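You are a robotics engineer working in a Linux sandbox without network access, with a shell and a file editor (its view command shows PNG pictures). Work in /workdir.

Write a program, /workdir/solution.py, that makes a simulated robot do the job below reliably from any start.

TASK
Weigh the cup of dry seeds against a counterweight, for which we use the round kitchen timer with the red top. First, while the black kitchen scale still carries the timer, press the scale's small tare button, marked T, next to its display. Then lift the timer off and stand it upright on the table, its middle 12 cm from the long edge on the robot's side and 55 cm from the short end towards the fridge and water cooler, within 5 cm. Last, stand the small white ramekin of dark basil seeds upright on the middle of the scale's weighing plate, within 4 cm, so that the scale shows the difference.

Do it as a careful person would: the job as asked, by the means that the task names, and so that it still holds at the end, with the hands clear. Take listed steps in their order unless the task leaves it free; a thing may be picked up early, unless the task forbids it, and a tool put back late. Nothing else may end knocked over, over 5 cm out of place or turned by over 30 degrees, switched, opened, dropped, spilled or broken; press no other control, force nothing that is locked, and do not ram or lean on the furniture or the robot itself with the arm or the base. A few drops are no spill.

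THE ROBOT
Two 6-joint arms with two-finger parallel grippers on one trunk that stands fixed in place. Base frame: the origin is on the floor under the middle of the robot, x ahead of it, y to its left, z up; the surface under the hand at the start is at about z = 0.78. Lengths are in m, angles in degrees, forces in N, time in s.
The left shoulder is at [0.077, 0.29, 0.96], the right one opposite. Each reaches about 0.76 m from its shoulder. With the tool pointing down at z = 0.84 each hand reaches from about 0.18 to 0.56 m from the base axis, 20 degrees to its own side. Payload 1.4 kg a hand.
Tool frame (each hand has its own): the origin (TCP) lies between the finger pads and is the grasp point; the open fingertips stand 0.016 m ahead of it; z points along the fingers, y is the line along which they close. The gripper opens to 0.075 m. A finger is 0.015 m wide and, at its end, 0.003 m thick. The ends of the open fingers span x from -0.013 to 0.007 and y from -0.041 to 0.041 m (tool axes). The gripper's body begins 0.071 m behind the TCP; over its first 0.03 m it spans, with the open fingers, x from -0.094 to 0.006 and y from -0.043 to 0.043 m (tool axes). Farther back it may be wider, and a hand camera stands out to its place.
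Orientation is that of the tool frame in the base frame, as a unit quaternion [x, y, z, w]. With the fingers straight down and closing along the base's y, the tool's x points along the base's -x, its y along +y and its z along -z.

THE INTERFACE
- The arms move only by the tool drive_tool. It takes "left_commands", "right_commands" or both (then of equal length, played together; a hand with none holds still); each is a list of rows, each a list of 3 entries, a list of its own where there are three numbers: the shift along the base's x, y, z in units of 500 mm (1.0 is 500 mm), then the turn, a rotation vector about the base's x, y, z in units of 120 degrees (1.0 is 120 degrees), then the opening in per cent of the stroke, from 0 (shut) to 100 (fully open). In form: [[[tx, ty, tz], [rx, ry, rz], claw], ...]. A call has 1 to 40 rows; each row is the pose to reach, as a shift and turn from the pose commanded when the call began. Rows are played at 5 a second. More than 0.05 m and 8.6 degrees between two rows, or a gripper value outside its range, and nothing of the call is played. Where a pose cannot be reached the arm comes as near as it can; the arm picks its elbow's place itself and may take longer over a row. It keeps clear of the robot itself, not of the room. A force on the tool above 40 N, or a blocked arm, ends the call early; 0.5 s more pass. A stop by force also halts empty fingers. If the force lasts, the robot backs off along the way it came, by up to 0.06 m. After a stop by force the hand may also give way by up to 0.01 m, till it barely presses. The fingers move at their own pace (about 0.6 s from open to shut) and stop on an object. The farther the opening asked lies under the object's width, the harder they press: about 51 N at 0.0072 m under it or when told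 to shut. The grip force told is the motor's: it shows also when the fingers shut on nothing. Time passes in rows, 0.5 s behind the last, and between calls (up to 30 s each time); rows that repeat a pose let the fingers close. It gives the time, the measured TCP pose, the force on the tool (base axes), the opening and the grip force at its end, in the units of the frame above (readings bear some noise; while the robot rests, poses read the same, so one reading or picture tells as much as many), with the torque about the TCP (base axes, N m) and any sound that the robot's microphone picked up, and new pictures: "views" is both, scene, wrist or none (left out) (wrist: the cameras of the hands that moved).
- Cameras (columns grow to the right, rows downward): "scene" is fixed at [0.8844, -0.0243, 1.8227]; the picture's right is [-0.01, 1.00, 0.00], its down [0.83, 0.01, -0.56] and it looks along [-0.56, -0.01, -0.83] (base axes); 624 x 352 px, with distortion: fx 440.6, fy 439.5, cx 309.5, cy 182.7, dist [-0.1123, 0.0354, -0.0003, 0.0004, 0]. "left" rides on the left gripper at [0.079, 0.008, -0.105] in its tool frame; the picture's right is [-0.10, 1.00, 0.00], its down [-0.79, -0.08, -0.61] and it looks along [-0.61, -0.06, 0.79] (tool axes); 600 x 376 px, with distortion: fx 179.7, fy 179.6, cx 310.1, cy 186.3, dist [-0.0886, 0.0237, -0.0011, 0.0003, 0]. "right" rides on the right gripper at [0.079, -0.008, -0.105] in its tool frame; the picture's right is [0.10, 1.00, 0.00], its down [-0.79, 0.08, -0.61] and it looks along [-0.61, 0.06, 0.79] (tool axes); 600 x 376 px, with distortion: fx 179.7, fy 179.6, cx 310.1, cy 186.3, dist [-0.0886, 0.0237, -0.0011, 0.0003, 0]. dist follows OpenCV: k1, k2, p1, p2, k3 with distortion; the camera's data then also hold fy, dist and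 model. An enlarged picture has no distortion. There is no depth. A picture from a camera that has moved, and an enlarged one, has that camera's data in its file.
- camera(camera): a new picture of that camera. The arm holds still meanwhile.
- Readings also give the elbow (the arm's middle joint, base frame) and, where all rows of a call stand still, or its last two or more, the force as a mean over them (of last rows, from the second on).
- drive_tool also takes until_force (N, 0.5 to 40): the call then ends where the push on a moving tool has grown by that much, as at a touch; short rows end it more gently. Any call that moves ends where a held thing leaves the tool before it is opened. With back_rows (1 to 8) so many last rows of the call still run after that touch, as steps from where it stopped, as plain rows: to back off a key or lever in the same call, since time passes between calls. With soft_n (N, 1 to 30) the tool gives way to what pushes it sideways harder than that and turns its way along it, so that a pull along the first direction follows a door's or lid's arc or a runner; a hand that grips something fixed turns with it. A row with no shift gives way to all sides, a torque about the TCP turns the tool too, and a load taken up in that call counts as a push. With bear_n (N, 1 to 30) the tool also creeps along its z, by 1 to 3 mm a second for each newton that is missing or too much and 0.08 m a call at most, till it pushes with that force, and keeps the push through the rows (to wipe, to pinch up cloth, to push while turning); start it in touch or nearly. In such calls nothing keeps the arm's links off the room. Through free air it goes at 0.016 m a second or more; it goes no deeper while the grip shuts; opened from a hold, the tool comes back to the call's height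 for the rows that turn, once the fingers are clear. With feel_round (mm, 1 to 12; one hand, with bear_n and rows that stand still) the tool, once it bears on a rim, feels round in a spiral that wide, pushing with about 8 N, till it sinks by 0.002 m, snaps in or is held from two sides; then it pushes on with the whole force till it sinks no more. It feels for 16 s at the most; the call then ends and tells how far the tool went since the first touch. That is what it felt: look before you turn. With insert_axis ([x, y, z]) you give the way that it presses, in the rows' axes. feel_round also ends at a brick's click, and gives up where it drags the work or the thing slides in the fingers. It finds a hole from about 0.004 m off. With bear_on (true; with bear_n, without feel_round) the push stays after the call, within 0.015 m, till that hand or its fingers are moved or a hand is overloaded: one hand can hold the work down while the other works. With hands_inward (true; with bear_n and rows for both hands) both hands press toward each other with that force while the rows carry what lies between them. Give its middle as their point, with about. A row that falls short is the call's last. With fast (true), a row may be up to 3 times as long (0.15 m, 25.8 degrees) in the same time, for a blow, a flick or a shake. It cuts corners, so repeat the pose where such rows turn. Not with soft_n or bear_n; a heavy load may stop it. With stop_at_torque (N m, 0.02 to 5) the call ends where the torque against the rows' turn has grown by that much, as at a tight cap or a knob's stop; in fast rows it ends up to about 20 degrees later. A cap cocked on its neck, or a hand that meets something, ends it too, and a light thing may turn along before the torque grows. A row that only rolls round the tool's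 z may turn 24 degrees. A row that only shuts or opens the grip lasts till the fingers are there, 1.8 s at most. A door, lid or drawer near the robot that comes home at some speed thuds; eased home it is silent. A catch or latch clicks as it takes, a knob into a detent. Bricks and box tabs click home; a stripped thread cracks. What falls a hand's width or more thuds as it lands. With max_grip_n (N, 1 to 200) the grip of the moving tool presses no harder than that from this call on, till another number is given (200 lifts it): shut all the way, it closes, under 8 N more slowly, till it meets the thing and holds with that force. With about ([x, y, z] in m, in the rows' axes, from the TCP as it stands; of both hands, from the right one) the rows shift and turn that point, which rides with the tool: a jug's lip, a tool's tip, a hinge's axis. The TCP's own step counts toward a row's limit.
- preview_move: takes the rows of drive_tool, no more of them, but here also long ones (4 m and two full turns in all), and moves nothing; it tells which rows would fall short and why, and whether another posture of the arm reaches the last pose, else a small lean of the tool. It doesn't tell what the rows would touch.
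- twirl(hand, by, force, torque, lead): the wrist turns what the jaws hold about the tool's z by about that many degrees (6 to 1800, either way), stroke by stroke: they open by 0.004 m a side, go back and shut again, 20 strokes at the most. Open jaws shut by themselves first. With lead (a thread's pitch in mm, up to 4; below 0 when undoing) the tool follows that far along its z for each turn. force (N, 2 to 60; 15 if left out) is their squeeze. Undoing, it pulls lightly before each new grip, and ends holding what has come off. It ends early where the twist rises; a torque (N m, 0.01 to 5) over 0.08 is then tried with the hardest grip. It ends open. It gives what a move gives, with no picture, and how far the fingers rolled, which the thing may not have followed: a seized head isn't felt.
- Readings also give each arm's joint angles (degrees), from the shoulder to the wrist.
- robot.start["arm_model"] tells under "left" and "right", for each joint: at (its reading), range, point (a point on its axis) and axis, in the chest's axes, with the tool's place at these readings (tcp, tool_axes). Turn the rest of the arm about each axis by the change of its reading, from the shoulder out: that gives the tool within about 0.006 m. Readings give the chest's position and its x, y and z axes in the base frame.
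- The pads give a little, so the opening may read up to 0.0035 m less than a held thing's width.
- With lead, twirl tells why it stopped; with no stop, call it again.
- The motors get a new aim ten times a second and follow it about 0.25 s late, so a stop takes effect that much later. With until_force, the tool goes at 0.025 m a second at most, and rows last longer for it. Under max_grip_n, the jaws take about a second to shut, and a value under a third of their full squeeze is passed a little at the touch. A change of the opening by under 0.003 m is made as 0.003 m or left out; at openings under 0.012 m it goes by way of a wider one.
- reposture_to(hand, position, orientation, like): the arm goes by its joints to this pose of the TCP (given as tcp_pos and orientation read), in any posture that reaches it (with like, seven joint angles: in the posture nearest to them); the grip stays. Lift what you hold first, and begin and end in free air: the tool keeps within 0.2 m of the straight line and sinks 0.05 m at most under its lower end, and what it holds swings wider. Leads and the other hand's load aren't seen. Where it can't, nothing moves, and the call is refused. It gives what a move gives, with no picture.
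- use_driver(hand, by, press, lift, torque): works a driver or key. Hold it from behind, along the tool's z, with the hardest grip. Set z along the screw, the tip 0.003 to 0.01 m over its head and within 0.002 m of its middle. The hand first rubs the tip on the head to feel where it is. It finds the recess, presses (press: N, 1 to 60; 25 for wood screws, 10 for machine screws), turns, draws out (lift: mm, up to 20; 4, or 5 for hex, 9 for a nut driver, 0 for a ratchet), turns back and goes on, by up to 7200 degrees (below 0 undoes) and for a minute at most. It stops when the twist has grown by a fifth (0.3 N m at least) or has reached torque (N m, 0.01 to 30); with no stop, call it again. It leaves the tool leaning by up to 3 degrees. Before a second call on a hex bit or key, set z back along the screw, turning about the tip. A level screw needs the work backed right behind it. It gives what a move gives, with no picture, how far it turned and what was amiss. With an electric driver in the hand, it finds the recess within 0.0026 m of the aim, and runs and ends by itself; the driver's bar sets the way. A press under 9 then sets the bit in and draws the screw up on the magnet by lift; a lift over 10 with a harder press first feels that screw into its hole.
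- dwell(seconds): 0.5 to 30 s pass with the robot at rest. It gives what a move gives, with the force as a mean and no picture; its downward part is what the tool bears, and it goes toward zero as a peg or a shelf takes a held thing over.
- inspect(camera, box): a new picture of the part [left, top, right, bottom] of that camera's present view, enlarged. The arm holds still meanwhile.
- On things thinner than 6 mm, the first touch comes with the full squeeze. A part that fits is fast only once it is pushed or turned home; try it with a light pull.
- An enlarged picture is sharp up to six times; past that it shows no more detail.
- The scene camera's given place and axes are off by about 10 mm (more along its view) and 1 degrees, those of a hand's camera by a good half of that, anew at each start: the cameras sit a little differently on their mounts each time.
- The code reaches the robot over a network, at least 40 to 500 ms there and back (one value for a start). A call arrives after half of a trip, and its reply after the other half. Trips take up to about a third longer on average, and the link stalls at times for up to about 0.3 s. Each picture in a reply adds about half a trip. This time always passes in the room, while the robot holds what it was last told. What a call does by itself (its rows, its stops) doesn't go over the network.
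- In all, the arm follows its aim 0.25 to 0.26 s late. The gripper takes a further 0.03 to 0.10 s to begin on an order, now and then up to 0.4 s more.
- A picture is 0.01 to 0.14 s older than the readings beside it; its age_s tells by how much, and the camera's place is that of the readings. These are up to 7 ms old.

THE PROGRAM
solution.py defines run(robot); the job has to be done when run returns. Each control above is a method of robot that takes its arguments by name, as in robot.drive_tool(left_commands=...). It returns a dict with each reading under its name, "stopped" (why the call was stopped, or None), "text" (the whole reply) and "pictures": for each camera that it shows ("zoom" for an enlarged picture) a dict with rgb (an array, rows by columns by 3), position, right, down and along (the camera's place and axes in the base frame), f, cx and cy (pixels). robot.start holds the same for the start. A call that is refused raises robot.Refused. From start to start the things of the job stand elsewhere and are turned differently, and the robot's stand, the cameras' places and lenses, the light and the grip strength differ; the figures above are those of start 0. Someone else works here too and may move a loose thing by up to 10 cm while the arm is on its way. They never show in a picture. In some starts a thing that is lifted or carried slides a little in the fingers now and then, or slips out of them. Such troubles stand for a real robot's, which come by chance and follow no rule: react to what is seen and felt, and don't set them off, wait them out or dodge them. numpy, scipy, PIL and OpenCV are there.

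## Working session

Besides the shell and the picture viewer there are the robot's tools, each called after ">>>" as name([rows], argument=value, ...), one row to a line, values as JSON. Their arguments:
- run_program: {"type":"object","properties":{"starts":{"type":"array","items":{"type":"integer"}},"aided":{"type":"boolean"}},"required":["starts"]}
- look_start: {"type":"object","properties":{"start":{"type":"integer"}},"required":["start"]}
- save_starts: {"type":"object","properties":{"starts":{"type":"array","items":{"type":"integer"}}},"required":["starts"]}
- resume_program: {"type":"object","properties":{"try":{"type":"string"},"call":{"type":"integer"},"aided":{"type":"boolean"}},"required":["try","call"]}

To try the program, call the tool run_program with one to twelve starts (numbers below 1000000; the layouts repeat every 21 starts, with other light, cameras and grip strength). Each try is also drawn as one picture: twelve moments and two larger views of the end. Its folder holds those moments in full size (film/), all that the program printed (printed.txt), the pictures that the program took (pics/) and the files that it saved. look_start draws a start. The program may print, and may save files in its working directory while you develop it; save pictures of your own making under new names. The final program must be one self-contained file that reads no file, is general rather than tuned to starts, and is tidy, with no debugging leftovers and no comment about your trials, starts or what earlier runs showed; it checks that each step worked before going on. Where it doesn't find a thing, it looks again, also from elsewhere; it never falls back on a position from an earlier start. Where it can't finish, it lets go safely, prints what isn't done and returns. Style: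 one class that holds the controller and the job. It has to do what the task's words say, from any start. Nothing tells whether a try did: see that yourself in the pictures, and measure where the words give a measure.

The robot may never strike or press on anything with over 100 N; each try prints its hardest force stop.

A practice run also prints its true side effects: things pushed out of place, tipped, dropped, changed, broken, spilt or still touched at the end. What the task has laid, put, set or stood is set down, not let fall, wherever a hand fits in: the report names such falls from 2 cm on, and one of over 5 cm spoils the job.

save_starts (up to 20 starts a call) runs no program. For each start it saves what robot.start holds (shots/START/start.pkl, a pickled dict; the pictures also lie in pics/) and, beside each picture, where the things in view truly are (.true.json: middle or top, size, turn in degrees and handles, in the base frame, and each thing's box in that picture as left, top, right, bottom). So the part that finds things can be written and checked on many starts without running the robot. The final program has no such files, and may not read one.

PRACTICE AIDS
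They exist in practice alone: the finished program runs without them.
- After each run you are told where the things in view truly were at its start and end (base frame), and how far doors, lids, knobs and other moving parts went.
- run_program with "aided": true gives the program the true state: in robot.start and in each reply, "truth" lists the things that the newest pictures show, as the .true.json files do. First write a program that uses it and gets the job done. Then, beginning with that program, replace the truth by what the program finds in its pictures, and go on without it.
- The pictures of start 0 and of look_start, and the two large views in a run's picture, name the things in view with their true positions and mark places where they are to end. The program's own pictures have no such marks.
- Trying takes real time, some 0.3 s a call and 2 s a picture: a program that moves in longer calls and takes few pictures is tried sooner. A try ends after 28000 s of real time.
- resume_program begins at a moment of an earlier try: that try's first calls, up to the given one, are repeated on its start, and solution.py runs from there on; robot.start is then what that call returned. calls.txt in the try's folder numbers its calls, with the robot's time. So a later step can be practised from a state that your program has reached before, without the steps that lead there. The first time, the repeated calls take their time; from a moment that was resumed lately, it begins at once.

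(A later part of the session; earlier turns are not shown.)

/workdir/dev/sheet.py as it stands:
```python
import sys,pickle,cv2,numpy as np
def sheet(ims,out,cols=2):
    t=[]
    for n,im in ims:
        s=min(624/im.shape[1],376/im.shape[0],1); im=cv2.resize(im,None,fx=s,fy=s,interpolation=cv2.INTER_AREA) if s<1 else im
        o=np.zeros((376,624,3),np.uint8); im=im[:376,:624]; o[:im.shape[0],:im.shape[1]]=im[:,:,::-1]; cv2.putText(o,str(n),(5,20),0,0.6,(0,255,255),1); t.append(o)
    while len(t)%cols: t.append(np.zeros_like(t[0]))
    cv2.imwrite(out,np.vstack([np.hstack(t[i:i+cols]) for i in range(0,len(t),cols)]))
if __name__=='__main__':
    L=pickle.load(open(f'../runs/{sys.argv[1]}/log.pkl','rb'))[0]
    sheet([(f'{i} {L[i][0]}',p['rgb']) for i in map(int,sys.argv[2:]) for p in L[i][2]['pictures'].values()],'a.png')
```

```bash
cd /workdir && python3 dev/summ.py runs/009_* | cut -c1-900; sed -n '1,125p' runs/009_start5/trace.txt | tail -n +28 | cut -c1-250
```

```text
09_start1019 timer [-0.0, -12.0] ram [5.0, -3.0] | q timer follow 0.53 hang 0.54 ram follow 0.71 hang 0.69 fing 0.65 | 23 moved timer [-66.0, 21.0, 0.0]; 
      hang | tim 2 q0.54 4.5 q0.71 | tim 1 q0.64 0.6 q0.74 | ram 2 q0.71 0.6 q0.69
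      goals [ 0.0693492   0.18587986 -0.018     ] [ 0.06793709 -0.06596565 -0.018     ] [ 0.07015651  0.18602854 -0.018     ] calls 202 t 295
/009_start16 timer [-7.0, -11.0] ram [11.0, -11.0] | q timer follow 0.81 hang 0.75 ram follow 0.74 hang 0.74 fing 0.64 | 111 slide mekin -5; 
      hang | tim 2 q0.75 1.9 q0.76 | ram 4 q0.74 0.5 q0.74 0.4 q0.76 0.7 q0.75
      goals [ 0.06990984  0.1859835  -0.018     ] [ 0.06892149  0.18617599 -0.018     ] calls 125 t 180
/009_start18 timer [-5.0, -11.0] ram [1.0, -14.0] | q timer follow 0.92 hang 0.92 ram follow 0.72 hang 0.69 fing 0.64 | 74 slide timer -8; 
      hang | tim 1 q0.92 0.1 q0.94 | ram 3 q0.74 0.4 q0.69 1.1 q0.76 0.4 q0.72
      goals [ 0.07017881  0.18203331 -0.018     ] [ 0.06948569  0.18390422 -0.018     ] calls 130 t 192
s/009_start3 timer [-7.0, -15.0] ram [6.0, 3.0] | q timer follow 0.78 hang 0.67 ram follow 0.72 hang 0.69 fing 0.64 | 
      hang | tim 0 q0.67 0.9 q0.69 | ram 5 q0.69 0.9 q0.71 0.6 q0.72 0.9 q0.72
      goals [ 0.07168228  0.18394446 -0.018     ] [ 0.06949134  0.18228865 -0.018     ] calls 124 t 170
s/009_start5 timer [-10.0, -244.0] ram [15.0, -18.0] | q timer follow 0.90 hang 0.79 ram follow 0.72 hang 0.63 fing 0.64 | 139 slide mekin -13; 139 tilt mekin 19; 141 slide mekin 9; 146 moved timer [-9.0, -7.0, 0.0]; 146 moved mekin [9.0, -24.0, -36.0]; 146 tilt mekin 56; 147 tilt mekin 56; 148 tilt mekin 56; 149 tilt mekin 56; 155 tilt mekin 56; 157 tilt mekin 56; 159 tilt mekin 56; 161 tilt mekin 56; 163 tilt mekin 56; 164 tilt mekin 56; 165 tilt mekin 56; 167 tilt mekin 56; 170 tilt mekin 56; 172 tilt mekin 56; 175 tilt mekin 56; 176 tilt mekin 56; 183 tilt mekin 56; 185 tilt mekin 56; 187 tilt mekin 56; 189 tilt mekin 56; 191 tilt mekin 56; 192 tilt mekin 56; 193 tilt mekin 56; 195 tilt mekin 56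; 197 tilt mekin 56; 199 tilt mekin 56; 201 tilt mekin 56; 202 tilt mekin 56; 209 tilt mekin 56; 211 tilt mekin 56; 213 tilt mekin 56; 215 tilt mekin 56; 217 tilt mekin 56; 218 tilt mekin 56; 
      hang | tim 2 q0.79 0.5 q0.86 | ram 5 q0.68 0.4 q0.65 0.4 q0.70 0.8 q0.68 0.9 q0.69 2.3 q0.63
      goals [ 0.07025224 -0.0501706  -0.018     ] [ 0.06961275  0.1859288  -0.018     ] None None None None calls 527 t 670
s/009_start9 timer [-8.0, 9.0] ram [9.0, 7.0] | q timer follow 0.00 hang 0.65 ram follow 0.67 hang 0.20 fing 0.64 | 61 moved timer [31.0, -49.0, 0.0]; 118 slide mekin -7; 119 slide mekin -8; 
      hang | tim 2 q0.65 2.3 q0.72 | ram 5 q0.72 0.9 q0.20 | ram 5 q0.72 1.0 q0.74 1.1 q0.74 1.1 q0.72
      goals [ 0.07091843  0.18017106 -0.018     ] [ 0.07087101  0.18580223 -0.018     ] calls 171 t 213
42 scene find<tare timer [0.5039 -0.0344 0.7971] [1.5 -0.2 -0.0] q1.00 guess [0.504 -0.026 0.789]
43 t54.8 move<park<hand_views<measure_goal l d[208.2 -128.3 9.4] p[0.2784 0.4199 1.0198] F[-2.7 -1.9 -2.3] w0.0750 g0 ti[0.503 -0.03 0.815] t0 me[0.448 -0.268 0.803] t0  
45 left measure_goal scale [0.3784 -0.0354 0.7947] [0.1 1.8 -182.0] q1.00 guess [0.376 -0.033 0.798] shows_mark=False
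46 t56.2 move<park<hand_views<measure_goal l d[-28.4 -39.9 0.2] p[0.2538 0.3823 1.022] F[-0.3 -0.3 -0.7] w0.0750 g0 ti[0.503 -0.03 0.815] t0 me[0.448 -0.268 0.803] t0  
48 left measure_goal scale [0.3806 -0.0355 0.7925] [0.2 1.8 -1.8] q1.00 guess [0.376 -0.029 0.798] shows_mark=True timer_goal=[ 0.07025224 -0.0501706  -0.018     ]
49 t58.4 move<park<hand_views<measure_goal l d[66.2 -102.3 -32.0] p[0.3141 0.2782 0.989] F[-4.0 0.6 -2.8] w0.0750 g0 ti[0.503 -0.03 0.815] t0 me[0.448 -0.268 0.803] t0  
51 left measure_goal scale [0.3842 -0.031 0.7936] [0.5 1.7 -1.9] q1.00 guess [0.38 -0.027 0.798] shows_mark=True timer_goal=[ 0.06961275  0.1859288  -0.018     ]
52 t61.4 move<park<hand_views<measure_goal l d[5.9 261.8 1.0] p[0.323 0.5379 0.9911] F[-3.2 -4.4 -3.0] w0.0750 g0 ti[0.503 -0.03 0.815] t0 me[0.448 -0.268 0.803] t0  
54 left measure_goal scale [0.378 -0.0326 0.7983] [0.0 1.5 -1.6] q1.00 guess [0.378 -0.031 0.798] shows_mark=True timer_goal=None
55 t63.5 move<park<clear_hands<hand_views<measure_goal l d[-43.0 -117.9 28.9] p[0.2832 0.425 1.017] F[3.3 2.5 1.6] w0.0750 g0 ti[0.503 -0.03 0.815] t0 me[0.448 -0.268 0.803] t0  
56 t67.7 move<clear_hands<hand_views<measure_goal l d[-213.2 125.0 -7.0] p[0.0676 0.5444 1.0096] F[0.3 -3.6 -1.5] w0.0750 g0 ti[0.503 -0.03 0.815] t0 me[0.448 -0.268 0.803] t0  
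57 t71.9 move<park<hand_views<measure_goal r d[207.7 129.3 10.7] p[0.2772 -0.4229 1.0195] F[-2.6 1.6 -1.4] w0.0000 g41 ti[0.503 -0.03 0.815] t0 me[0.448 -0.268 0.803] t0  
59 right measure_goal scale [0.3825 -0.0228 0.7954] [0.1 1.5 1.9] q1.00 guess [0.38 -0.029 0.798] shows_mark=True timer_goal=None
60 t73.3 move<park<hand_views<measure_goal r d[-27.2 -37.1 0.5] p[0.2531 -0.4607 1.02] F[3.6 -1.8 2.8] w0.0000 g41 ti[0.503 -0.03 0.815] t0 me[0.448 -0.268 0.803] t0  
62 right measure_goal scale [0.3834 -0.0215 0.7955] [0.2 1.4 -178.3] q1.00 guess [0.38 -0.025 0.798] shows_mark=False
63 t75.3 move<park<hand_views<measure_goal r d[66.9 -99.3 -30.0] p[0.3188 -0.5565 0.9911] F[-4.9 3.0 -0.9] w0.0000 g41 ti[0.503 -0.03 0.815] t0 me[0.448 -0.268 0.803] t0  
65 right measure_goal scale [0.3813 -0.0249 0.7992] [0.0 1.2 1.5] q1.00 guess [0.38 -0.023 0.798] shows_mark=True timer_goal=None
66 t78.2 move<park<hand_views<measure_goal r d[1.2 256.5 -1.1] p[0.3205 -0.3033 0.9875] F[4.6 -0.5 2.4] w0.0000 g41 ti[0.503 -0.03 0.815] t0 me[0.448 -0.268 0.803] t0  
68 right measure_goal scale [0.3859 -0.0288 0.7951] [-0.3 1.4 1.8] q1.00 guess [0.384 -0.033 0.798] shows_mark=True timer_goal=None
69 t80.2 move<park<clear_hands<hand_views<measure_goal r d[-40.5 -116.7 32.5] p[0.2801 -0.4173 1.0169] F[-1.0 0.4 -1.7] w0.0000 g40 ti[0.503 -0.03 0.815] t0 me[0.448 -0.268 0.803] t0  
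70 t84.4 move<clear_hands<hand_views<measure_goal r d[-210.1 -132.7 -6.9] p[0.0701 -0.5499 1.0148] F[0.6 3.5 -1.7] w0.0000 g41 ti[0.503 -0.03 0.815] t0 me[0.448 -0.268 0.803] t0  
72 scene find timer [0.5036 -0.0351 0.7975] [1.5 -0.1 -0.0] q1.00 guess [0.504 -0.026 0.789]
73 t86.3 grip<pick r d[0.0 0.0 0.0] p[0.0702 -0.5511 1.015] F[0.6 3.8 -1.5] w0.0750 g0 ti[0.503 -0.03 0.815] t0 me[0.448 -0.268 0.803] t0  
74 t90.5 move<park<home_in<pick r d[209.8 131.1 5.0] p[0.278 -0.4204 1.02] F[-1.9 1.0 -1.0] w0.0750 g0 ti[0.503 -0.03 0.815] t0 me[0.448 -0.268 0.803] t0  
75 t94.2 move<home_in<pick r d[221.8 383.0 -105.0] p[0.5002 -0.0397 0.9183] F[-5.7 -3.7 -0.7] w0.0750 g0 ti[0.503 -0.03 0.815] t0 me[0.448 -0.268 0.803] t0  
77 right search_near<home_in<pick timer [0.5032 -0.031 0.7957] [0.2 -0.5 -0.0] q1.00 guess [0.506 -0.029 0.789]
78 t95.5 move<home_in<pick r d[-1.9 5.9 -31.8] p[0.5007 -0.0313 0.8902] F[5.4 2.7 1.2] w0.0750 g0 ti[0.503 -0.03 0.815] t0 me[0.448 -0.268 0.803] t0  
79 t96.5 move<home_in<pick r d[-2.4 -2.5 -3.7] p[0.4964 -0.0348 0.8774] F[4.1 2.2 0.0] w0.0750 g0 ti[0.503 -0.03 0.815] t0 me[0.448 -0.268 0.803] t0  
80 t97.5 move<home_in<pick r d[1.9 1.0 9.1] p[0.4974 -0.0348 0.8802] F[0.1 0.1 -1.8] w0.0750 g0 ti[0.503 -0.03 0.815] t0 me[0.448 -0.268 0.803] t0  
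81 t98.4 move<home_in<pick r d[0.9 1.0 6.3] p[0.497 -0.034 0.8838] F[-5.1 -2.5 -2.8] w0.0750 g0 ti[0.503 -0.03 0.815] t0 me[0.448 -0.268 0.803] t0  
83 right follow<home_in<pick timer [0.5047 -0.0313 0.7965] [0.0 -0.2 -0.0] q1.00 guess [0.503 -0.031 0.796]
84 t99.7 move<home_in<pick r d[3.4 0.3 3.5] p[0.501 -0.0324 0.8935] F[-6.1 -4.6 -2.8] w0.0750 g0 ti[0.503 -0.03 0.815] t0 me[0.448 -0.268 0.803] t0  
85 t100.7 move<home_in<pick r d[-0.6 -1.3 -6.2] p[0.5012 -0.0325 0.8937] F[-0.4 0.6 1.2] w0.0750 g0 ti[0.503 -0.03 0.815] t0 me[0.448 -0.268 0.803] t0  
86 t101.7 move<home_in<pick r d[-0.8 -1.2 -6.4] p[0.5015 -0.0327 0.8931] F[-0.8 0.4 1.0] w0.0750 g0 ti[0.503 -0.03 0.815] t0 me[0.448 -0.268 0.803] t0  
87 t102.7 move<home_in<pick r d[-1.1 -1.0 -5.8] p[0.5004 -0.0344 0.8863] F[-0.3 0.4 1.1] w0.0750 g0 ti[0.503 -0.03 0.815] t0 me[0.448 -0.268 0.803] t0  
89 right follow<home_in<pick timer [0.5051 -0.0325 0.796] [-0.1 -0.3 -0.0] q1.00 guess [0.505 -0.031 0.796]
90 t106.3 pick r d[0.4 -0.4 -63.4] p[0.5022 -0.0337 0.8249] F[0.7 1.1 1.5] w0.0750 g0 ti[0.503 -0.03 0.815] t0 me[0.448 -0.268 0.803] t0  
92 right follow<pick timer [0.5064 -0.0304 0.7958] [0.4 -1.0 -0.0] q0.90 guess [0.505 -0.032 0.796]
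93 t108.0 grip<pick r d[0.0 0.0 0.0] p[0.5017 -0.0341 0.8237] F[2.6 1.8 3.7] w0.0609 g53 ti[0.504 -0.031 0.815] t0 me[0.448 -0.268 0.803] t0  
94 right hanging<carry timer [0.0055 0.0027 -0.0281] [-0.1 -0.4 -0.0] q0.79 guess [0.004 0.004 -0.028]
95 t109.1 move<carry r d[0.3 0.2 16.1] p[0.4945 -0.0384 0.8276] F[-5.1 -3.1 -2.3] w0.0609 g53 ti[0.496 -0.036 0.818] t3 me[0.448 -0.268 0.803] t0  
96 t110.1 move<carry r d[7.5 4.5 12.2] p[0.5017 -0.0346 0.8375] F[-5.1 -4.1 -1.6] w0.0609 g53 ti[0.504 -0.032 0.828] t2 me[0.448 -0.268 0.803] t0  
97 right hanging<carry timer [0.0059 0.0026 -0.0285] [-0.0 -0.3 -0.0] q0.86 guess [0.006 0.003 -0.028]
98 t111.8 move<carry r d[-33.8 -45.9 2.3] p[0.4675 -0.0794 0.8333] F[6.7 3.7 -1.8] w0.0609 g53 ti[0.468 -0.076 0.824] t1 me[0.448 -0.268 0.803] t0  
99 t112.8 move<carry r d[0.4 -1.1 6.5] p[0.4693 -0.0809 0.8399] F[6.1 4.0 -4.4] w0.0609 g53 ti[0.47 -0.078 0.831] t1 me[0.448 -0.268 0.803] t0  
100 t115.5 touch_down<set_down r d[0.0 0.0 -50.0] p[0.4719 -0.0792 0.8236] F[0.3 -0.2 0.2] w0.0609 g53 ti[0.474 -0.077 0.815] t0 me[0.448 -0.268 0.803] t0 TOUCH 
101 t117.3 touch_down<set_down r d[0.0 0.0 -50.0] p[0.4719 -0.0795 0.8233] F[0.1 0.5 0.4] w0.0609 g53 ti[0.474 -0.077 0.815] t0 me[0.448 -0.268 0.803] t0 TOUCH 
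102 t118.6 grip<set_down r d[0.0 0.0 0.0] p[0.4718 -0.0793 0.8234] F[0.1 0.3 0.4] w0.0748 g0 ti[0.474 -0.077 0.815] t0 me[0.448 -0.268 0.803] t0  
103 t120.6 move<rise<park<clear_hands r d[0.0 0.0 91.6] p[0.4699 -0.081 0.9057] F[0.1 0.1 -2.3] w0.0748 g0 ti[0.474 -0.077 0.815] t0 me[0.448 -0.268 0.803] t0  
104 t124.0 move<park<clear_hands r d[-189.9 -339.0 114.3] p[0.2807 -0.4157 1.0291] F[-3.6 1.3 -2.3] w0.0748 g0 ti[0.474 -0.077 0.815] t0 me[0.448 -0.268 0.803] t0  
105 t128.2 move<clear_hands<find r d[-210.7 -134.3 -19.1] p[0.0716 -0.5508 1.0102] F[0.8 0.2 -1.5] w0.0748 g0 ti[0.474 -0.077 0.815] t0 me[0.448 -0.268 0.803] t0  
107 scene find timer [0.4738 -0.0819 0.7978] [1.5 -0.1 -0.0] q1.00 guess [0.474 -0.074 0.789]
109 scene find scale [0.4 -0.0311 0.7963] [0.2 0.1 -0.6] q1.00 guess [0.398 -0.03 0.798] shows_mark=True
111 scene find ramekin [0.4454 -0.2764 0.7822] [0.0 0.5 0.0] q0.97 guess [0.444 -0.282 0.789]
112 t132.0 grip<pick r d[0.0 0.0 0.0] p[0.0715 -0.551 1.0102] F[0.5 2.6 -1.6] w0.0301 g0 ti[0.474 -0.077 0.815] t0 me[0.448 -0.268 0.803] t0  
113 t136.2 move<park<home_in<pick r d[208.5 131.0 9.8] p[0.2798 -0.4216 1.0197] F[0.8 0.6 0.7] w0.0301 g0 ti[0.474 -0.077 0.815] t0 me[0.448 -0.268 0.803] t0  
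114 t138.3 move<home_in<pick r d[163.6 103.2 -104.7] p[0.4455 -0.319 0.9205] F[-0.8 -1.1 2.9] w0.0301 g0 ti[0.474 -0.077 0.815] t0 me[0.448 -0.268 0.803] t0  
116 right search_near<home_in<pick ramekin [0.4443 -0.2699 0.7773] [-1.1 1.7 -0.0] q0.97 guess [0.433 -0.274 0.789]
117 t139.8 move<home_in<pick r d[2.0 9.9 -68.3] p[0.4489 -0.31 0.8521] F[0.0 -0.7 3.0] w0.0301 g0 ti[0.474 -0.077 0.815] t0 me[0.448 -0.268 0.803] t0  
119 right follow<home_in<pick ramekin [0.4463 -0.2689 0.7765] [-1.1 1.7 0.0] q0.91 guess [0.446 -0.269 0.778]
120 t142.4 pick r d[-1.4 0.6 -38.9] p[0.4472 -0.3095 0.8124] F[-1.4 -0.3 2.0] w0.0301 g0 ti[0.474 -0.077 0.815] t0 me[0.448 -0.268 0.803] t0  
122 right follow<pick ramekin [0.4468 -0.2686 0.7764] [-1.3 1.7 0.0] q0.72 guess [0.447 -0.268 0.776]
123 t144.5 grip<pick r d[0.0 0.0 0.0] p[0.4478 -0.3077 0.812] F[0.4 0.7 2.8] w0.0064 g52 ti[0.474 -0.077 0.815] t0 me[0.453 -0.267 0.803] t0  
124 right hanging<carry ramekin [0.0048 0.0399 -0.0352] [-0.1 0.1 0.0] q0.68 guess [0.0 0.04 -0.035]
125 t145.7 move<carry r d[0.0 -0.1 15.9] p[0.4404 -0.3077 0.814] F[0.1 0.4 -3.8] w0.0063 g54 ti[0.474 -0.077 0.815] t0 me[0.445 -0.268 0.804] t2  
126 t146.6 move<carry r d[7.4 -0.1 13.9] p[0.4417 -0.309 0.8245] F[-0.7 -0.1 -4.7] w0.0063 g53 ti[0.474 -0.077 0.815] t0 me[0.446 -0.269 0.814] t2  
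127 t147.6 move<carry r d[6.1 1.2 3.4] p[0.4471 -0.3087 0.8285] F[1.6 0.0 -4.1] w0.0063 g53 ti[0.474 -0.077 0.815] t0 me[0.452 -0.269 0.818] t1  
128 right hanging<carry ramekin [0.0045 0.0402 -0.0353] [-0.4 0.2 0.0] q0.65 guess [0.005 0.04 -0.035]
129 t150.1 move<carry r d[27.1 81.0 -0.6] p[0.4771 -0.2293 0.835] F[-4.7 -1.2 -1.2] w0.0063 g53 ti[0.474 -0.077 0.815] t0 me[0.474 -0.19 0.825] t2  
130 t151.2 move<carry r d[-2.9 1.6 -7.1] p[0.4749 -0.2284 0.829] F[-8.4 -1.2 -1.0] w0.0063 g53 ti[0.474 -0.077 0.815] t0 me[0.472 -0.189 0.819] t1  
131 right hanging<carry ramekin [0.0047 0.0401 -0.0355] [-0.4 0.2 0.0] q0.70 guess [0.005 0.04 -0.035]
132 t152.3 move<carry r d[-0.7 0.7 16.9] p[0.4704 -0.2276 0.8339] F[-3.8 -1.4 -4.2] w0.0063 g53 ti[0.474 -0.077 0.815] t0 me[0.467 -0.188 0.823] t2  
133 t153.4 move<carry r d[3.8 -0.1 12.0] p[0.4761 -0.2277 0.8474] F[4.9 1.3 -4.2] w0.0063 g53 ti[0.474 -0.077 0.815] t0 me[0.473 -0.187 0.837] t1  
134 right hanging<carry ramekin [0.0044 0.0402 -0.0358] [-0.4 0.1 0.0] q0.68 guess [0.005 0.04 -0.035]
135 t154.8 move<carry r d[5.9 24.8 -1.5] p[0.4844 -0.2025 0.8561] F[-4.5 -1.0 -1.1] w0.0063 g53 ti[0.474 -0.077 0.815] t0 me[0.48 -0.163 0.846] t2  
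136 t155.7 move<carry r d[-2.4 -0.4 -10.2] p[0.4828 -0.2026 0.8452] F[-3.2 -1.9 -2.1] w0.0063 g53 ti[0.474 -0.077 0.815] t0 me[0.478 -0.163 0.835] t1  
137 right hanging<carry ramekin [0.0045 0.0401 -0.036] [-0.4 0.2 0.0] q0.69 guess [0.005 0.04 -0.035]
138 t157.7 move<carry r d[-0.8 -0.3 61.7] p[0.4795 -0.2043 0.8956] F[-0.3 0.3 -4.4] w0.0063 g53 ti[0.474 -0.077 0.815] t0 me[0.475 -0.164 0.884] t2  
139 t158.7 move<carry r d[2.5 1.4 11.3] p[0.4822 -0.2026 0.9068] F[-0.7 0.7 -3.5] w0.0140 g2 ti[0.474 -0.077 0.815] t0 me[0.478 -0.168 0.882] t19  
140 right hanging<carry ramekin [0.0042 0.0397 -0.0374] [0.9 -0.6 0.0] q0.63 guess [0.005 0.04 -0.035]
141 t162.0 move<carry r d[42.4 143.5 0.1] p[0.5279 -0.0598 0.9168] F[-7.4 -5.5 -3.7] w0.0062 g53 ti[0.474 -0.077 0.815] t0 me[0.516 -0.021 0.901] t3  
142 t163.0 move<carry r d[-3.3 0.7 -9.9] p[0.5261 -0.0583 0.9112] F[2.1 1.3 -0.7] w0.0062 g53 ti[0.474 -0.077 0.815] t0 me[0.514 -0.019 0.895] t2  
143 t164.5 touch_down<set_down r d[0.0 0.0 -50.0] p[0.5209 -0.0619 0.901] F[-4.7 -2.1 -3.4] w0.0062 g53 ti[0.474 -0.077 0.815] t0 me[0.508 -0.022 0.884] t2 TOUCH 
144 t165.8 touch_down<set_down r d[0.0 0.0 -50.0] p[0.5188 -0.0632 0.8977] F[-1.8 -1.2 -1.7] w0.0062 g53 ti[0.474 -0.077 0.815] t0 me[0.506 -0.024 0.881] t2 TOUCH 
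145 t167.2 touch_down<set_down r d[0.0 0.0 -50.0] p[0.5208 -0.0625 0.8968] F[-0.5 -0.4 -0.2] w0.0062 g53 ti[0.474 -0.077 0.815] t0 me[0.508 -0.023 0.88] t2 TOUCH 
146 t168.6 grip<set_down r d[0.0 0.0 0.0] p[0.5222 -0.0613 0.8989] F[-2.3 -0.4 0.3] w0.0302 g0 ti[0.465 -0.084 0.815] t0 me[0.517 -0.047 0.844] t56  
147 t169.5 move<rise<park<clear_hands r d[0.0 0.0 16.1] p[0.518 -0.0633 0.9102] F[-7.7 -3.7 -3.5] w0.0302 g0 ti[0.465 -0.084 0.815] t0 me[0.518 -0.048 0.844] t56  
148 t173.1 move<park<clear_hands r d[-238.0 -356.7 109.8] p[0.2821 -0.4173 1.0194] F[-1.2 2.1 -2.2] w0.0302 g0 ti[0.465 -0.084 0.815] t0 me[0.518 -0.048 0.844] t56  
149 t177.3 move<clear_hands<find r d[-212.1 -132.7 -9.4] p[0.0698 -0.5494 1.0134] F[-0.8 6.3 -4.2] w0.0302 g0 ti[0.465 -0.084 0.815] t0 me[0.518 -0.048 0.844] t56  
151 scene find timer [0.4649 -0.085 0.7951] [1.6 0.5 0.0] q0.87 guess [0.466 -0.08 0.789]
153 scene find scale [0.4 -0.031 0.7963] [0.2 0.0 -0.6] q1.00 guess [0.398 -0.034 0.798] shows_mark=True
155 t184.0 move<park<hand_views<find l d[212.5 -126.0 9.7] p[0.2779 0.42 1.02] F[-3.2 -1.1 -3.1] w0.0750 g0 ti[0.465 -0.084 0.815] t0 me[0.518 -0.048 0.844] t56  
157 t185.3 move<park<hand_views<find l d[-27.9 -40.0 0.0] p[0.2546 0.3805 1.0204] F[3.6 2.2 2.5] w0.0750 g0 ti[0.465 -0.084 0.815] t0 me[0.518 -0.048 0.844] t56  
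159 t187.2 move<park<hand_views<find l d[65.4 -100.5 -30.4] p[0.3132 0.2799 0.9911] F[-2.9 0.4 -1.7] w0.0750 g0 ti[0.465 -0.084 0.815] t0 me[0.518 -0.048 0.844] t56  
161 t189.9 move<park<hand_views<find l d[6.8 260.1 -1.1] p[0.322 0.5383 0.989] F[-4.6 -4.2 -3.4] w0.0750 g0 ti[0.465 -0.084 0.815] t0 me[0.518 -0.048 0.844] t56  
163 t191.9 move<park<clear_hands<hand_views<find l d[-42.0 -118.3 31.0] p[0.2821 0.4253 1.019] F[4.7 3.7 2.8] w0.0750 g0 ti[0.465 -0.084 0.815] t0 me[0.518 -0.048 0.844] t56  
164 t196.1 move<clear_hands<hand_views<find l d[-212.1 124.7 -9.0] p[0.0699 0.5445 1.0109] F[-0.1 -2.0 -1.4] w0.0750 g0 ti[0.465 -0.084 0.815] t0 me[0.518 -0.048 0.844] t56  
165 t200.3 move<park<hand_views<find r d[210.4 131.1 5.4] p[0.2774 -0.422 1.019] F[-2.1 0.9 -2.4] w0.0302 g0 ti[0.465 -0.084 0.815] t0 me[0.518 -0.048 0.844] t56  
```

View /workdir/runs/009_start5/film.png

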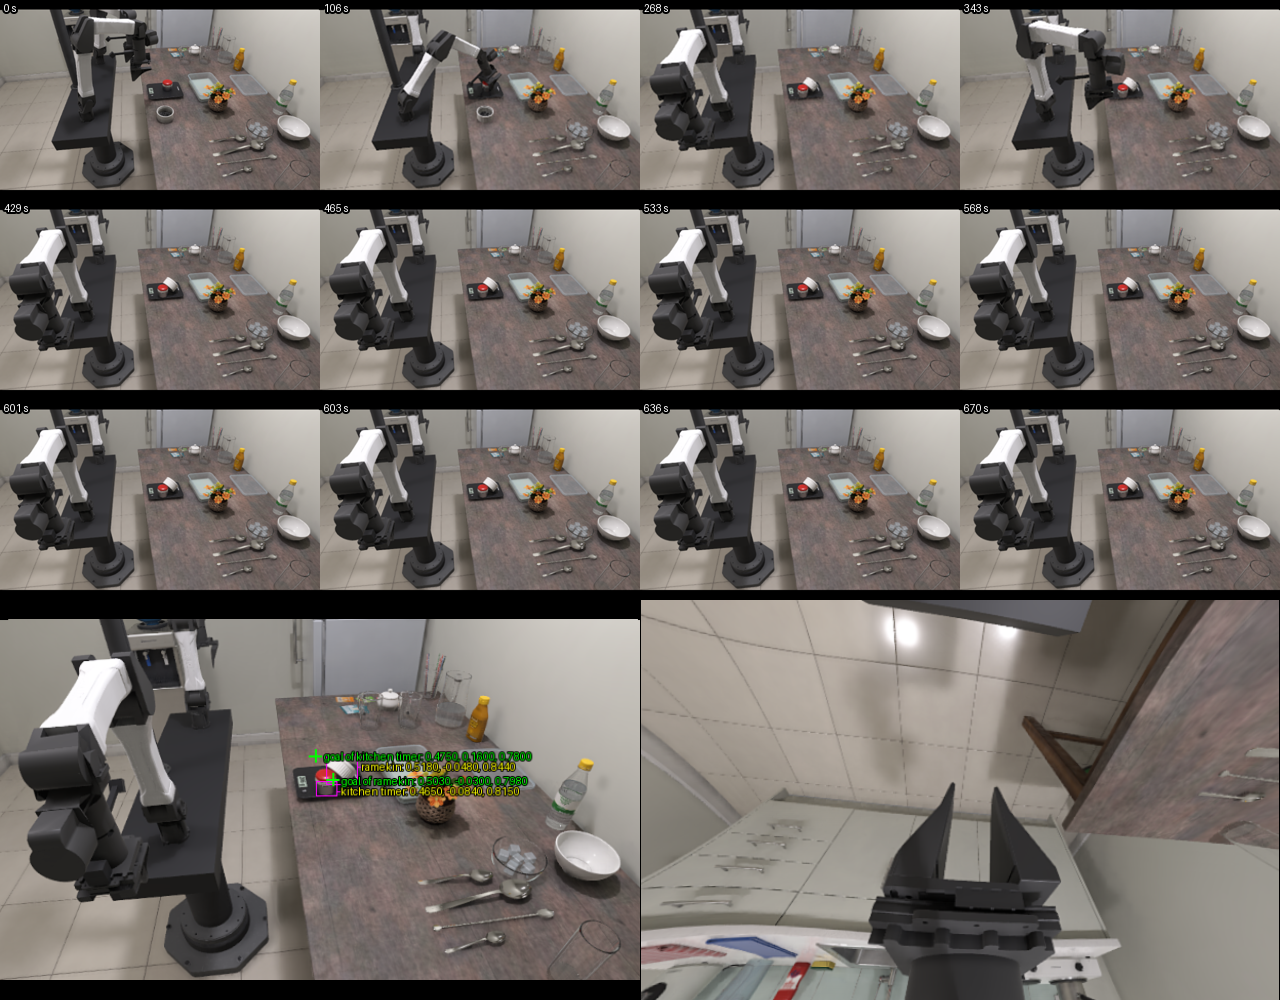

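```bash
cd /workdir/dev && grep -n "measure_goal scale" ../runs/009_start1019/trace.txt | cut -c1-200; python3 - <<'E'
import pickle
from sheet import sheet
L=pickle.load(open('../runs/009_start5/log.pkl','rb'))[0]; M=pickle.load(open('../runs/009_start1019/log.pkl','rb'))[0]
ims=[(f'5:{i}',L[i][2]['pictures']['left']['rgb']) for i in (44,47,50,53)]
ims+=[(f'1019:{i}',r['pictures']['left']['rgb']) for i,(n,k,r) in enumerate(M) if n=='camera' and k['camera']=='left' and r['left_tcp_pos'][2]>0.97 and i>10][:2]
sheet(ims,'a.png')
E
```

```text
75:104 left measure_goal scale [0.4156 -0.0161 0.7799] [2.1 1.8 3.0] q1.00 guess [0.404 0.008 0.798] shows_mark=True timer_goal=[ 0.0693492   0.18587986 -0.018     ]
77:107 left measure_goal scale [0.4143 -0.0144 0.7794] [2.1 1.8 3.1] q1.00 guess [0.4 0.006 0.798] shows_mark=True timer_goal=[ 0.06793709 -0.06596565 -0.018     ]
79:110 left measure_goal scale [0.4135 -0.0176 0.7853] [2.2 0.8 3.0] q1.00 guess [0.406 -0.006 0.798] shows_mark=True timer_goal=[ 0.07015651  0.18602854 -0.018     ]Traceback (most recent call last):
  File "<stdin>", line 5, in <module>
KeyError: 'left_tcp_pos'
```

View /workdir/dev/a.png

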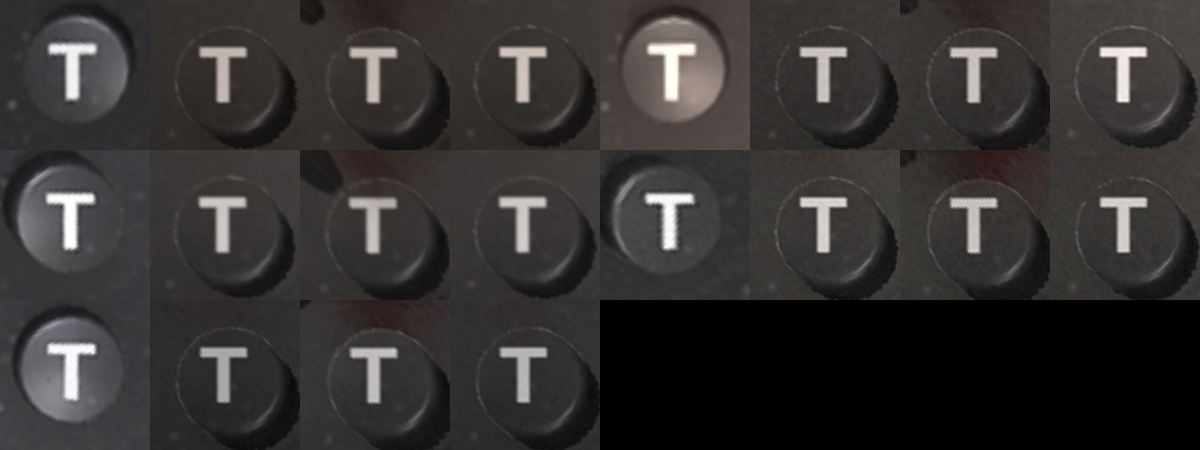

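```bash
cd /workdir/dev && python3 - <<'E'
import pickle
from sheet import sheet
L=pickle.load(open('../runs/009_start5/log.pkl','rb'))[0]; M=pickle.load(open('../runs/009_start1019/log.pkl','rb'))[0]
ims=[(f'5:{i}',L[i][2]['pictures']['left']['rgb']) for i in (44,47,50,53)]
ims+=[(f'1019:{i}',M[i][2]['pictures']['left']['rgb']) for i in (103,106)]
sheet(ims,'a.png')
E
sed -n 1,74p ../runs/009_start1019/trace.txt | cut -c1-250
```

```text
1 t3.1 move<park<calibrate l d[13.9 355.2 -1.2] p[0.2775 0.4195 1.0203] F[-4.0 -3.6 -1.8] w0.0749 g0 ti[0.503 -0.03 0.815] t0 me[0.501 -0.204 0.803] t0  
3 left calibrate fingers [0.0066 -0.001 0.0024] [0.3 0.4 -0.3] q0.65 guess [0.0 0.0 0.0]
4 t6.8 move<park<calibrate r d[-4.9 -246.8 30.3] p[0.279 -0.4191 1.0194] F[-2.4 2.7 -1.8] w0.0749 g0 ti[0.503 -0.03 0.815] t0 me[0.501 -0.204 0.803] t0  
6 right calibrate fingers [0.0063 0.0002 -0.0102] [-0.8 0.1 0.6] q0.65 guess [0.0 0.0 0.0]
7 t12.3 move<clear_hands<find l d[-207.6 130.5 -10.5] p[0.0729 0.5482 1.0097] F[1.0 -3.8 -1.6] w0.0749 g0 ti[0.503 -0.03 0.815] t0 me[0.501 -0.204 0.803] t0  
8 t16.7 move<clear_hands<find r d[-209.2 -130.8 -9.5] p[0.0716 -0.5488 1.0101] F[-0.1 3.7 -2.2] w0.0749 g0 ti[0.503 -0.03 0.815] t0 me[0.501 -0.204 0.803] t0  
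10 scene find scale [0.419 -0.0291 0.7999] [-0.4 -0.6 0.2] q1.00 guess [0.422 -0.034 0.798] shows_mark=True
12 scene find ramekin [0.5214 -0.1981 0.7883] [-0.2 -0.8 -0.0] q0.91 guess [0.522 -0.196 0.789]
14 scene tare scale [0.419 -0.029 0.8] [-0.4 -0.5 0.2] q1.00 guess [0.422 -0.034 0.798] shows_mark=True
16 scene find<tare timer [0.5229 -0.0272 0.8026] [-1.4 -1.0 0.0] q1.00 guess [0.526 -0.038 0.789]
17 t24.6 grip<press_tare<tare r d[0.0 0.0 0.0] p[0.0712 -0.5491 1.0103] F[1.2 1.5 -1.2] w0.0000 g37 ti[0.503 -0.03 0.815] t0 me[0.501 -0.204 0.803] t0  
18 t28.9 move<park<home_in<press_tare<tare r d[208.8 129.1 9.7] p[0.2783 -0.4217 1.0196] F[-5.6 1.7 -3.9] w0.0000 g37 ti[0.503 -0.03 0.815] t0 me[0.501 -0.204 0.803] t0  
19 t32.3 move<home_in<press_tare<tare r d[138.4 336.2 -104.6] p[0.4144 -0.0884 0.9162] F[-6.8 -4.2 -2.0] w0.0000 g37 ti[0.503 -0.03 0.815] t0 me[0.501 -0.204 0.803] t0  
21 right search_near<home_in<press_tare<tare scale [0.3998 -0.0339 0.7962] [-1.1 0.4 0.8] q1.00 guess [0.399 -0.031 0.798] shows_mark=True
22 t34.6 move<home_in<press_tare<tare r d[-15.5 0.2 -65.3] p[0.4047 -0.0839 0.8563] F[4.0 0.9 2.3] w0.0000 g37 ti[0.497 -0.028 0.815] t0 me[0.501 -0.204 0.803] t0  
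23 t35.8 move<home_in<press_tare<tare r d[-5.8 -4.3 -5.4] p[0.3985 -0.0887 0.8487] F[1.9 -0.2 1.0] w0.0000 g37 ti[0.431 -0.007 0.815] t0 me[0.501 -0.204 0.803] t0  
25 right follow<home_in<press_tare<tare scale [0.4006 -0.0321 0.7957] [-1.1 0.6 0.8] q0.79 guess [0.4 -0.033 0.796]
26 t38.0 move<home_in<press_tare<tare r d[0.9 1.0 -23.2] p[0.3993 -0.0878 0.827] F[-0.4 -0.1 1.9] w0.0000 g37 ti[0.431 -0.007 0.815] t0 me[0.501 -0.204 0.803] t0  
28 right follow<home_in<press_tare<tare scale [0.4007 -0.0317 0.7955] [-1.1 0.7 0.8] q0.79 guess [0.401 -0.032 0.796]
29 t41.8 press_tare<tare r d[0.0 0.1 -36.7] p[0.3994 -0.0879 0.8143] F[-1.2 -0.4 0.8] w0.0000 g37 ti[0.431 -0.007 0.815] t0 me[0.501 -0.204 0.803] t0 TOUCH ['heard: click']
30 t43.0 move<press_tare<tare r d[-0.1 0.2 41.0] p[0.3952 -0.0904 0.8469] F[-2.9 -0.3 -1.9] w0.0000 g37 ti[0.431 -0.007 0.815] t0 me[0.501 -0.204 0.803] t0  
33 right follow<press_tare<tare scale [0.4003 -0.0318 0.7961] [-1.0 0.6 0.8] q0.79 guess [0.4 -0.032 0.795]
34 t48.4 move<rise<park<clear_hands r d[0.0 0.0 67.6] p[0.3963 -0.0898 0.9142] F[-1.8 -1.0 -2.4] w0.0000 g37 ti[0.431 -0.007 0.815] t0 me[0.501 -0.204 0.803] t0  
35 t51.8 move<park<clear_hands<press_tare r d[-116.3 -330.2 105.8] p[0.2801 -0.4153 1.0269] F[-2.5 2.3 -1.9] w0.0000 g37 ti[0.431 -0.007 0.815] t0 me[0.501 -0.204 0.803] t0  
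36 t56.1 move<clear_hands<press_tare<tare r d[-210.1 -134.7 -16.9] p[0.0716 -0.5506 1.0096] F[1.0 4.8 -2.2] w0.0000 g37 ti[0.431 -0.007 0.815] t0 me[0.501 -0.204 0.803] t0  
38 scene press_tare<tare scale [0.4189 -0.0274 0.8016] [-0.3 -0.3 0.2] q0.62 guess [0.418 -0.034 0.798] reads_zero=False
40 scene tare scale [0.4189 -0.0277 0.8013] [-0.3 -0.3 0.2] q0.62 guess [0.418 -0.034 0.798]
42 scene find<tare timer [0.451 -0.0045 0.8012] [-1.7 -0.9 0.0] q1.00 guess [0.454 -0.014 0.789]
43 t63.1 grip<pick<tare r d[0.0 0.0 0.0] p[0.0714 -0.551 1.0098] F[1.4 3.8 -2.0] w0.0745 g0 ti[0.431 -0.007 0.815] t0 me[0.501 -0.204 0.803] t0  
44 t67.5 move<park<home_in<pick r d[208.6 131.0 10.2] p[0.2786 -0.4218 1.0196] F[-3.4 0.6 -1.4] w0.0745 g0 ti[0.431 -0.007 0.815] t0 me[0.501 -0.204 0.803] t0  
45 t71.4 move<home_in<pick<tare r d[168.9 414.7 -104.6] p[0.4463 -0.0105 0.9169] F[-5.1 -3.7 -0.9] w0.0745 g0 ti[0.431 -0.007 0.815] t0 me[0.501 -0.204 0.803] t0  
47 right search_near<home_in<pick timer [0.4346 -0.0087 0.7959] [0.0 -0.8 -0.0] q1.00 guess [0.437 -0.006 0.789]
48 t73.5 move<home_in<pick<tare r d[-16.8 -0.9 -30.3] p[0.4315 -0.0108 0.8781] F[5.6 3.9 0.1] w0.0745 g0 ti[0.431 -0.007 0.815] t0 me[0.501 -0.204 0.803] t0  
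49 t74.6 move<home_in<pick<tare r d[-2.0 -0.6 8.5] p[0.4305 -0.0102 0.8887] F[3.3 2.6 0.0] w0.0745 g0 ti[0.431 -0.007 0.815] t0 me[0.501 -0.204 0.803] t0  
51 right follow<home_in<pick<tare timer [0.4346 -0.0081 0.7961] [-0.3 -0.5 -0.0] q1.00 guess [0.434 -0.009 0.796]
52 t79.0 pick<tare r d[-0.1 -0.0 -66.2] p[0.432 -0.0076 0.8343] F[0.0 0.4 1.4] w0.0745 g0 ti[0.431 -0.007 0.815] t0 me[0.501 -0.204 0.803] t0  
54 right follow<pick<tare timer [0.4343 -0.009 0.7967] [-0.2 -1.3 -0.0] q0.79 guess [0.434 -0.008 0.796]
55 t81.5 pick<tare r d[-1.8 -4.0 -11.1] p[0.4294 -0.0112 0.8224] F[0.0 0.1 1.5] w0.0745 g0 ti[0.431 -0.007 0.815] t0 me[0.501 -0.204 0.803] t0  
57 right follow<pick<tare timer [0.4344 -0.0111 0.7969] [-0.2 -1.6 -0.0] q0.53 guess [0.434 -0.009 0.797]
58 t84.3 grip<pick<tare r d[0.0 0.0 0.0] p[0.4292 -0.011 0.8223] F[-0.8 -0.5 1.6] w0.0612 g57 ti[0.431 -0.006 0.815] t0 me[0.501 -0.204 0.803] t0  
59 right hanging<carry<tare timer [0.0047 0.0014 -0.0264] [-0.3 0.4 0.0] q0.54 guess [0.004 -0.0 -0.025]
60 t86.0 move<carry<tare r d[0.5 0.0 16.1] p[0.4238 -0.0156 0.8247] F[2.1 0.4 -2.4] w0.0612 g56 ti[0.424 -0.011 0.817] t3 me[0.501 -0.204 0.803] t0  
61 t87.3 move<carry<tare r d[5.9 4.6 13.7] p[0.4256 -0.014 0.8313] F[5.1 4.6 -3.7] w0.0612 g56 ti[0.426 -0.009 0.823] t3 me[0.501 -0.204 0.803] t0  
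62 t88.5 move<carry<tare r d[4.1 3.0 7.1] p[0.4296 -0.0113 0.8372] F[2.2 2.9 -1.8] w0.0612 g57 ti[0.43 -0.006 0.829] t2 me[0.501 -0.204 0.803] t0  
63 right hanging<carry<tare timer [0.0061 0.0052 -0.0282] [-0.5 1.7 -0.0] q0.71 guess [0.005 0.001 -0.026]
64 t90.7 move<carry<tare r d[54.2 -24.4 1.2] p[0.4848 -0.0326 0.8477] F[-0.7 -0.5 -1.3] w0.0612 g57 ti[0.486 -0.028 0.84] t1 me[0.501 -0.204 0.803] t0  
65 t91.9 move<carry<tare r d[-1.0 -3.1 -9.3] p[0.4845 -0.0346 0.8411] F[-3.6 -1.0 -0.7] w0.0612 g57 ti[0.486 -0.03 0.834] t1 me[0.501 -0.204 0.803] t0  
66 t94.7 touch_down<set_down<tare r d[0.0 0.0 -50.0] p[0.491 -0.031 0.8226] F[-0.9 -0.3 0.0] w0.0612 g57 ti[0.493 -0.026 0.816] t1 me[0.501 -0.204 0.803] t0 TOUCH 
67 t96.8 touch_down<set_down<tare r d[0.0 0.0 -50.0] p[0.4938 -0.0289 0.8226] F[-0.2 0.3 0.9] w0.0612 g56 ti[0.496 -0.025 0.816] t2 me[0.501 -0.204 0.803] t0 TOUCH 
68 t98.4 grip<set_down<tare r d[0.0 0.0 0.0] p[0.4936 -0.0293 0.8225] F[-0.7 -0.7 -0.1] w0.0749 g0 ti[0.496 -0.025 0.815] t0 me[0.501 -0.204 0.803] t0  
69 t100.5 move<rise<park<clear_hands r d[0.0 0.0 92.5] p[0.4918 -0.0309 0.9037] F[-0.4 -1.2 -2.3] w0.0749 g0 ti[0.496 -0.025 0.815] t0 me[0.501 -0.204 0.803] t0  
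70 t104.5 move<park<clear_hands r d[-211.8 -389.1 116.3] p[0.2802 -0.4175 1.0309] F[-5.7 2.9 -4.1] w0.0749 g0 ti[0.496 -0.025 0.815] t0 me[0.501 -0.204 0.803] t0  
71 t108.9 move<clear_hands<tare r d[-210.2 -132.5 -20.9] p[0.0717 -0.5494 1.0094] F[0.3 2.7 -2.1] w0.0749 g0 ti[0.496 -0.025 0.815] t0 me[0.501 -0.204 0.803] t0  
73 scene tare scale [0.419 -0.0292 0.7998] [-0.4 -0.5 0.2] q1.00 guess [0.422 -0.032 0.798] shows_mark=True
75 scene find<tare timer [0.5158 -0.0223 0.8025] [-1.5 -1.0 0.0] q1.00 guess [0.52 -0.034 0.789]
76 t113.4 grip<press_tare<tare r d[0.0 0.0 0.0] p[0.0715 -0.5506 1.0092] F[0.8 2.3 -2.0] w0.0000 g38 ti[0.496 -0.025 0.815] t0 me[0.501 -0.204 0.803] t0  
77 t117.8 move<park<home_in<press_tare<tare r d[208.5 130.6 10.8] p[0.2781 -0.4212 1.0203] F[-1.6 -0.5 0.3] w0.0000 g38 ti[0.496 -0.025 0.815] t0 me[0.501 -0.204 0.803] t0  
78 t121.1 move<home_in<press_tare<tare r d[137.5 334.8 -105.3] p[0.414 -0.0886 0.9158] F[-3.3 -3.3 -1.3] w0.0000 g38 ti[0.496 -0.025 0.815] t0 me[0.501 -0.204 0.803] t0  
80 right search_near<home_in<press_tare<tare scale [0.4002 -0.0337 0.7959] [-1.1 0.4 0.7] q1.00 guess [0.397 -0.033 0.798] shows_mark=True
81 t123.5 move<home_in<press_tare<tare r d[-16.0 -0.1 -65.5] p[0.4027 -0.0846 0.8553] F[1.4 0.4 3.0] w0.0000 g39 ti[0.496 -0.025 0.815] t0 me[0.501 -0.204 0.803] t0  
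82 t124.7 move<home_in<press_tare<tare r d[-4.7 -4.1 -5.0] p[0.3982 -0.0886 0.849] F[-0.3 0.0 0.8] w0.0000 g39 ti[0.496 -0.025 0.815] t0 me[0.501 -0.204 0.803] t0  
84 right follow<home_in<press_tare<tare scale [0.4014 -0.0324 0.7951] [-1.1 0.5 0.6] q1.00 guess [0.401 -0.032 0.796]
85 t126.7 move<home_in<press_tare<tare r d[0.6 -0.0 -24.3] p[0.3976 -0.0889 0.8248] F[0.3 -0.3 2.4] w0.0000 g38 ti[0.496 -0.025 0.815] t0 me[0.501 -0.204 0.803] t0  
87 right follow<home_in<press_tare<tare scale [0.4014 -0.0324 0.7951] [-1.1 0.7 0.5] q1.00 guess [0.402 -0.032 0.795]
88 t130.3 press_tare<tare r d[1.0 -0.2 -41.1] p[0.3984 -0.0877 0.8132] F[1.3 0.3 1.4] w0.0000 g38 ti[0.496 -0.025 0.815] t0 me[0.501 -0.204 0.803] t0 TOUCH ['heard: click']
89 t131.5 move<press_tare<tare r d[0.2 -1.4 41.5] p[0.3946 -0.0916 0.8466] F[-2.4 -1.3 -2.6] w0.0000 g38 ti[0.496 -0.025 0.815] t0 me[0.501 -0.204 0.803] t0  
92 right follow<press_tare<tare scale [0.4017 -0.033 0.7955] [-1.1 0.6 0.5] q1.00 guess [0.401 -0.033 0.795]
93 t136.9 move<rise<park<clear_hands r d[0.0 0.0 67.9] p[0.3953 -0.0917 0.9137] F[0.0 0.6 -2.1] w0.0000 g39 ti[0.496 -0.025 0.815] t0 me[0.501 -0.204 0.803] t0  
94 t140.2 move<park<clear_hands<press_tare r d[-115.3 -328.3 106.3] p[0.2817 -0.4172 1.0263] F[-5.8 4.3 -4.8] w0.0000 g38 ti[0.496 -0.025 0.815] t0 me[0.501 -0.204 0.803] t0  
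95 t144.6 move<clear_hands<press_tare<tare r d[-211.7 -132.8 -16.3] p[0.0706 -0.5501 1.0107] F[0.4 5.1 -3.9] w0.0000 g38 ti[0.496 -0.025 0.815] t0 me[0.501 -0.204 0.803] t0  
97 scene press_tare<tare scale [0.419 -0.029 0.8] [-0.4 -0.6 0.2] q1.00 guess [0.422 -0.034 0.798] shows_mark=True reads_zero=True
99 scene tare scale [0.4018 -0.032 0.7962] [-0.4 -0.5 0.2] q1.00 guess [0.404 -0.032 0.798] shows_mark=True
101 scene find<tare timer [0.4985 -0.025 0.7989] [-1.4 -1.0 0.0] q1.00 guess [0.5 -0.032 0.789]
102 t154.0 move<park<hand_views<measure_goal l d[207.3 -129.2 10.1] p[0.2792 0.4205 1.0197] F[-7.5 -0.8 -4.2] w0.0749 g0 ti[0.496 -0.025 0.815] t0 me[0.501 -0.204 0.803] t0  
```

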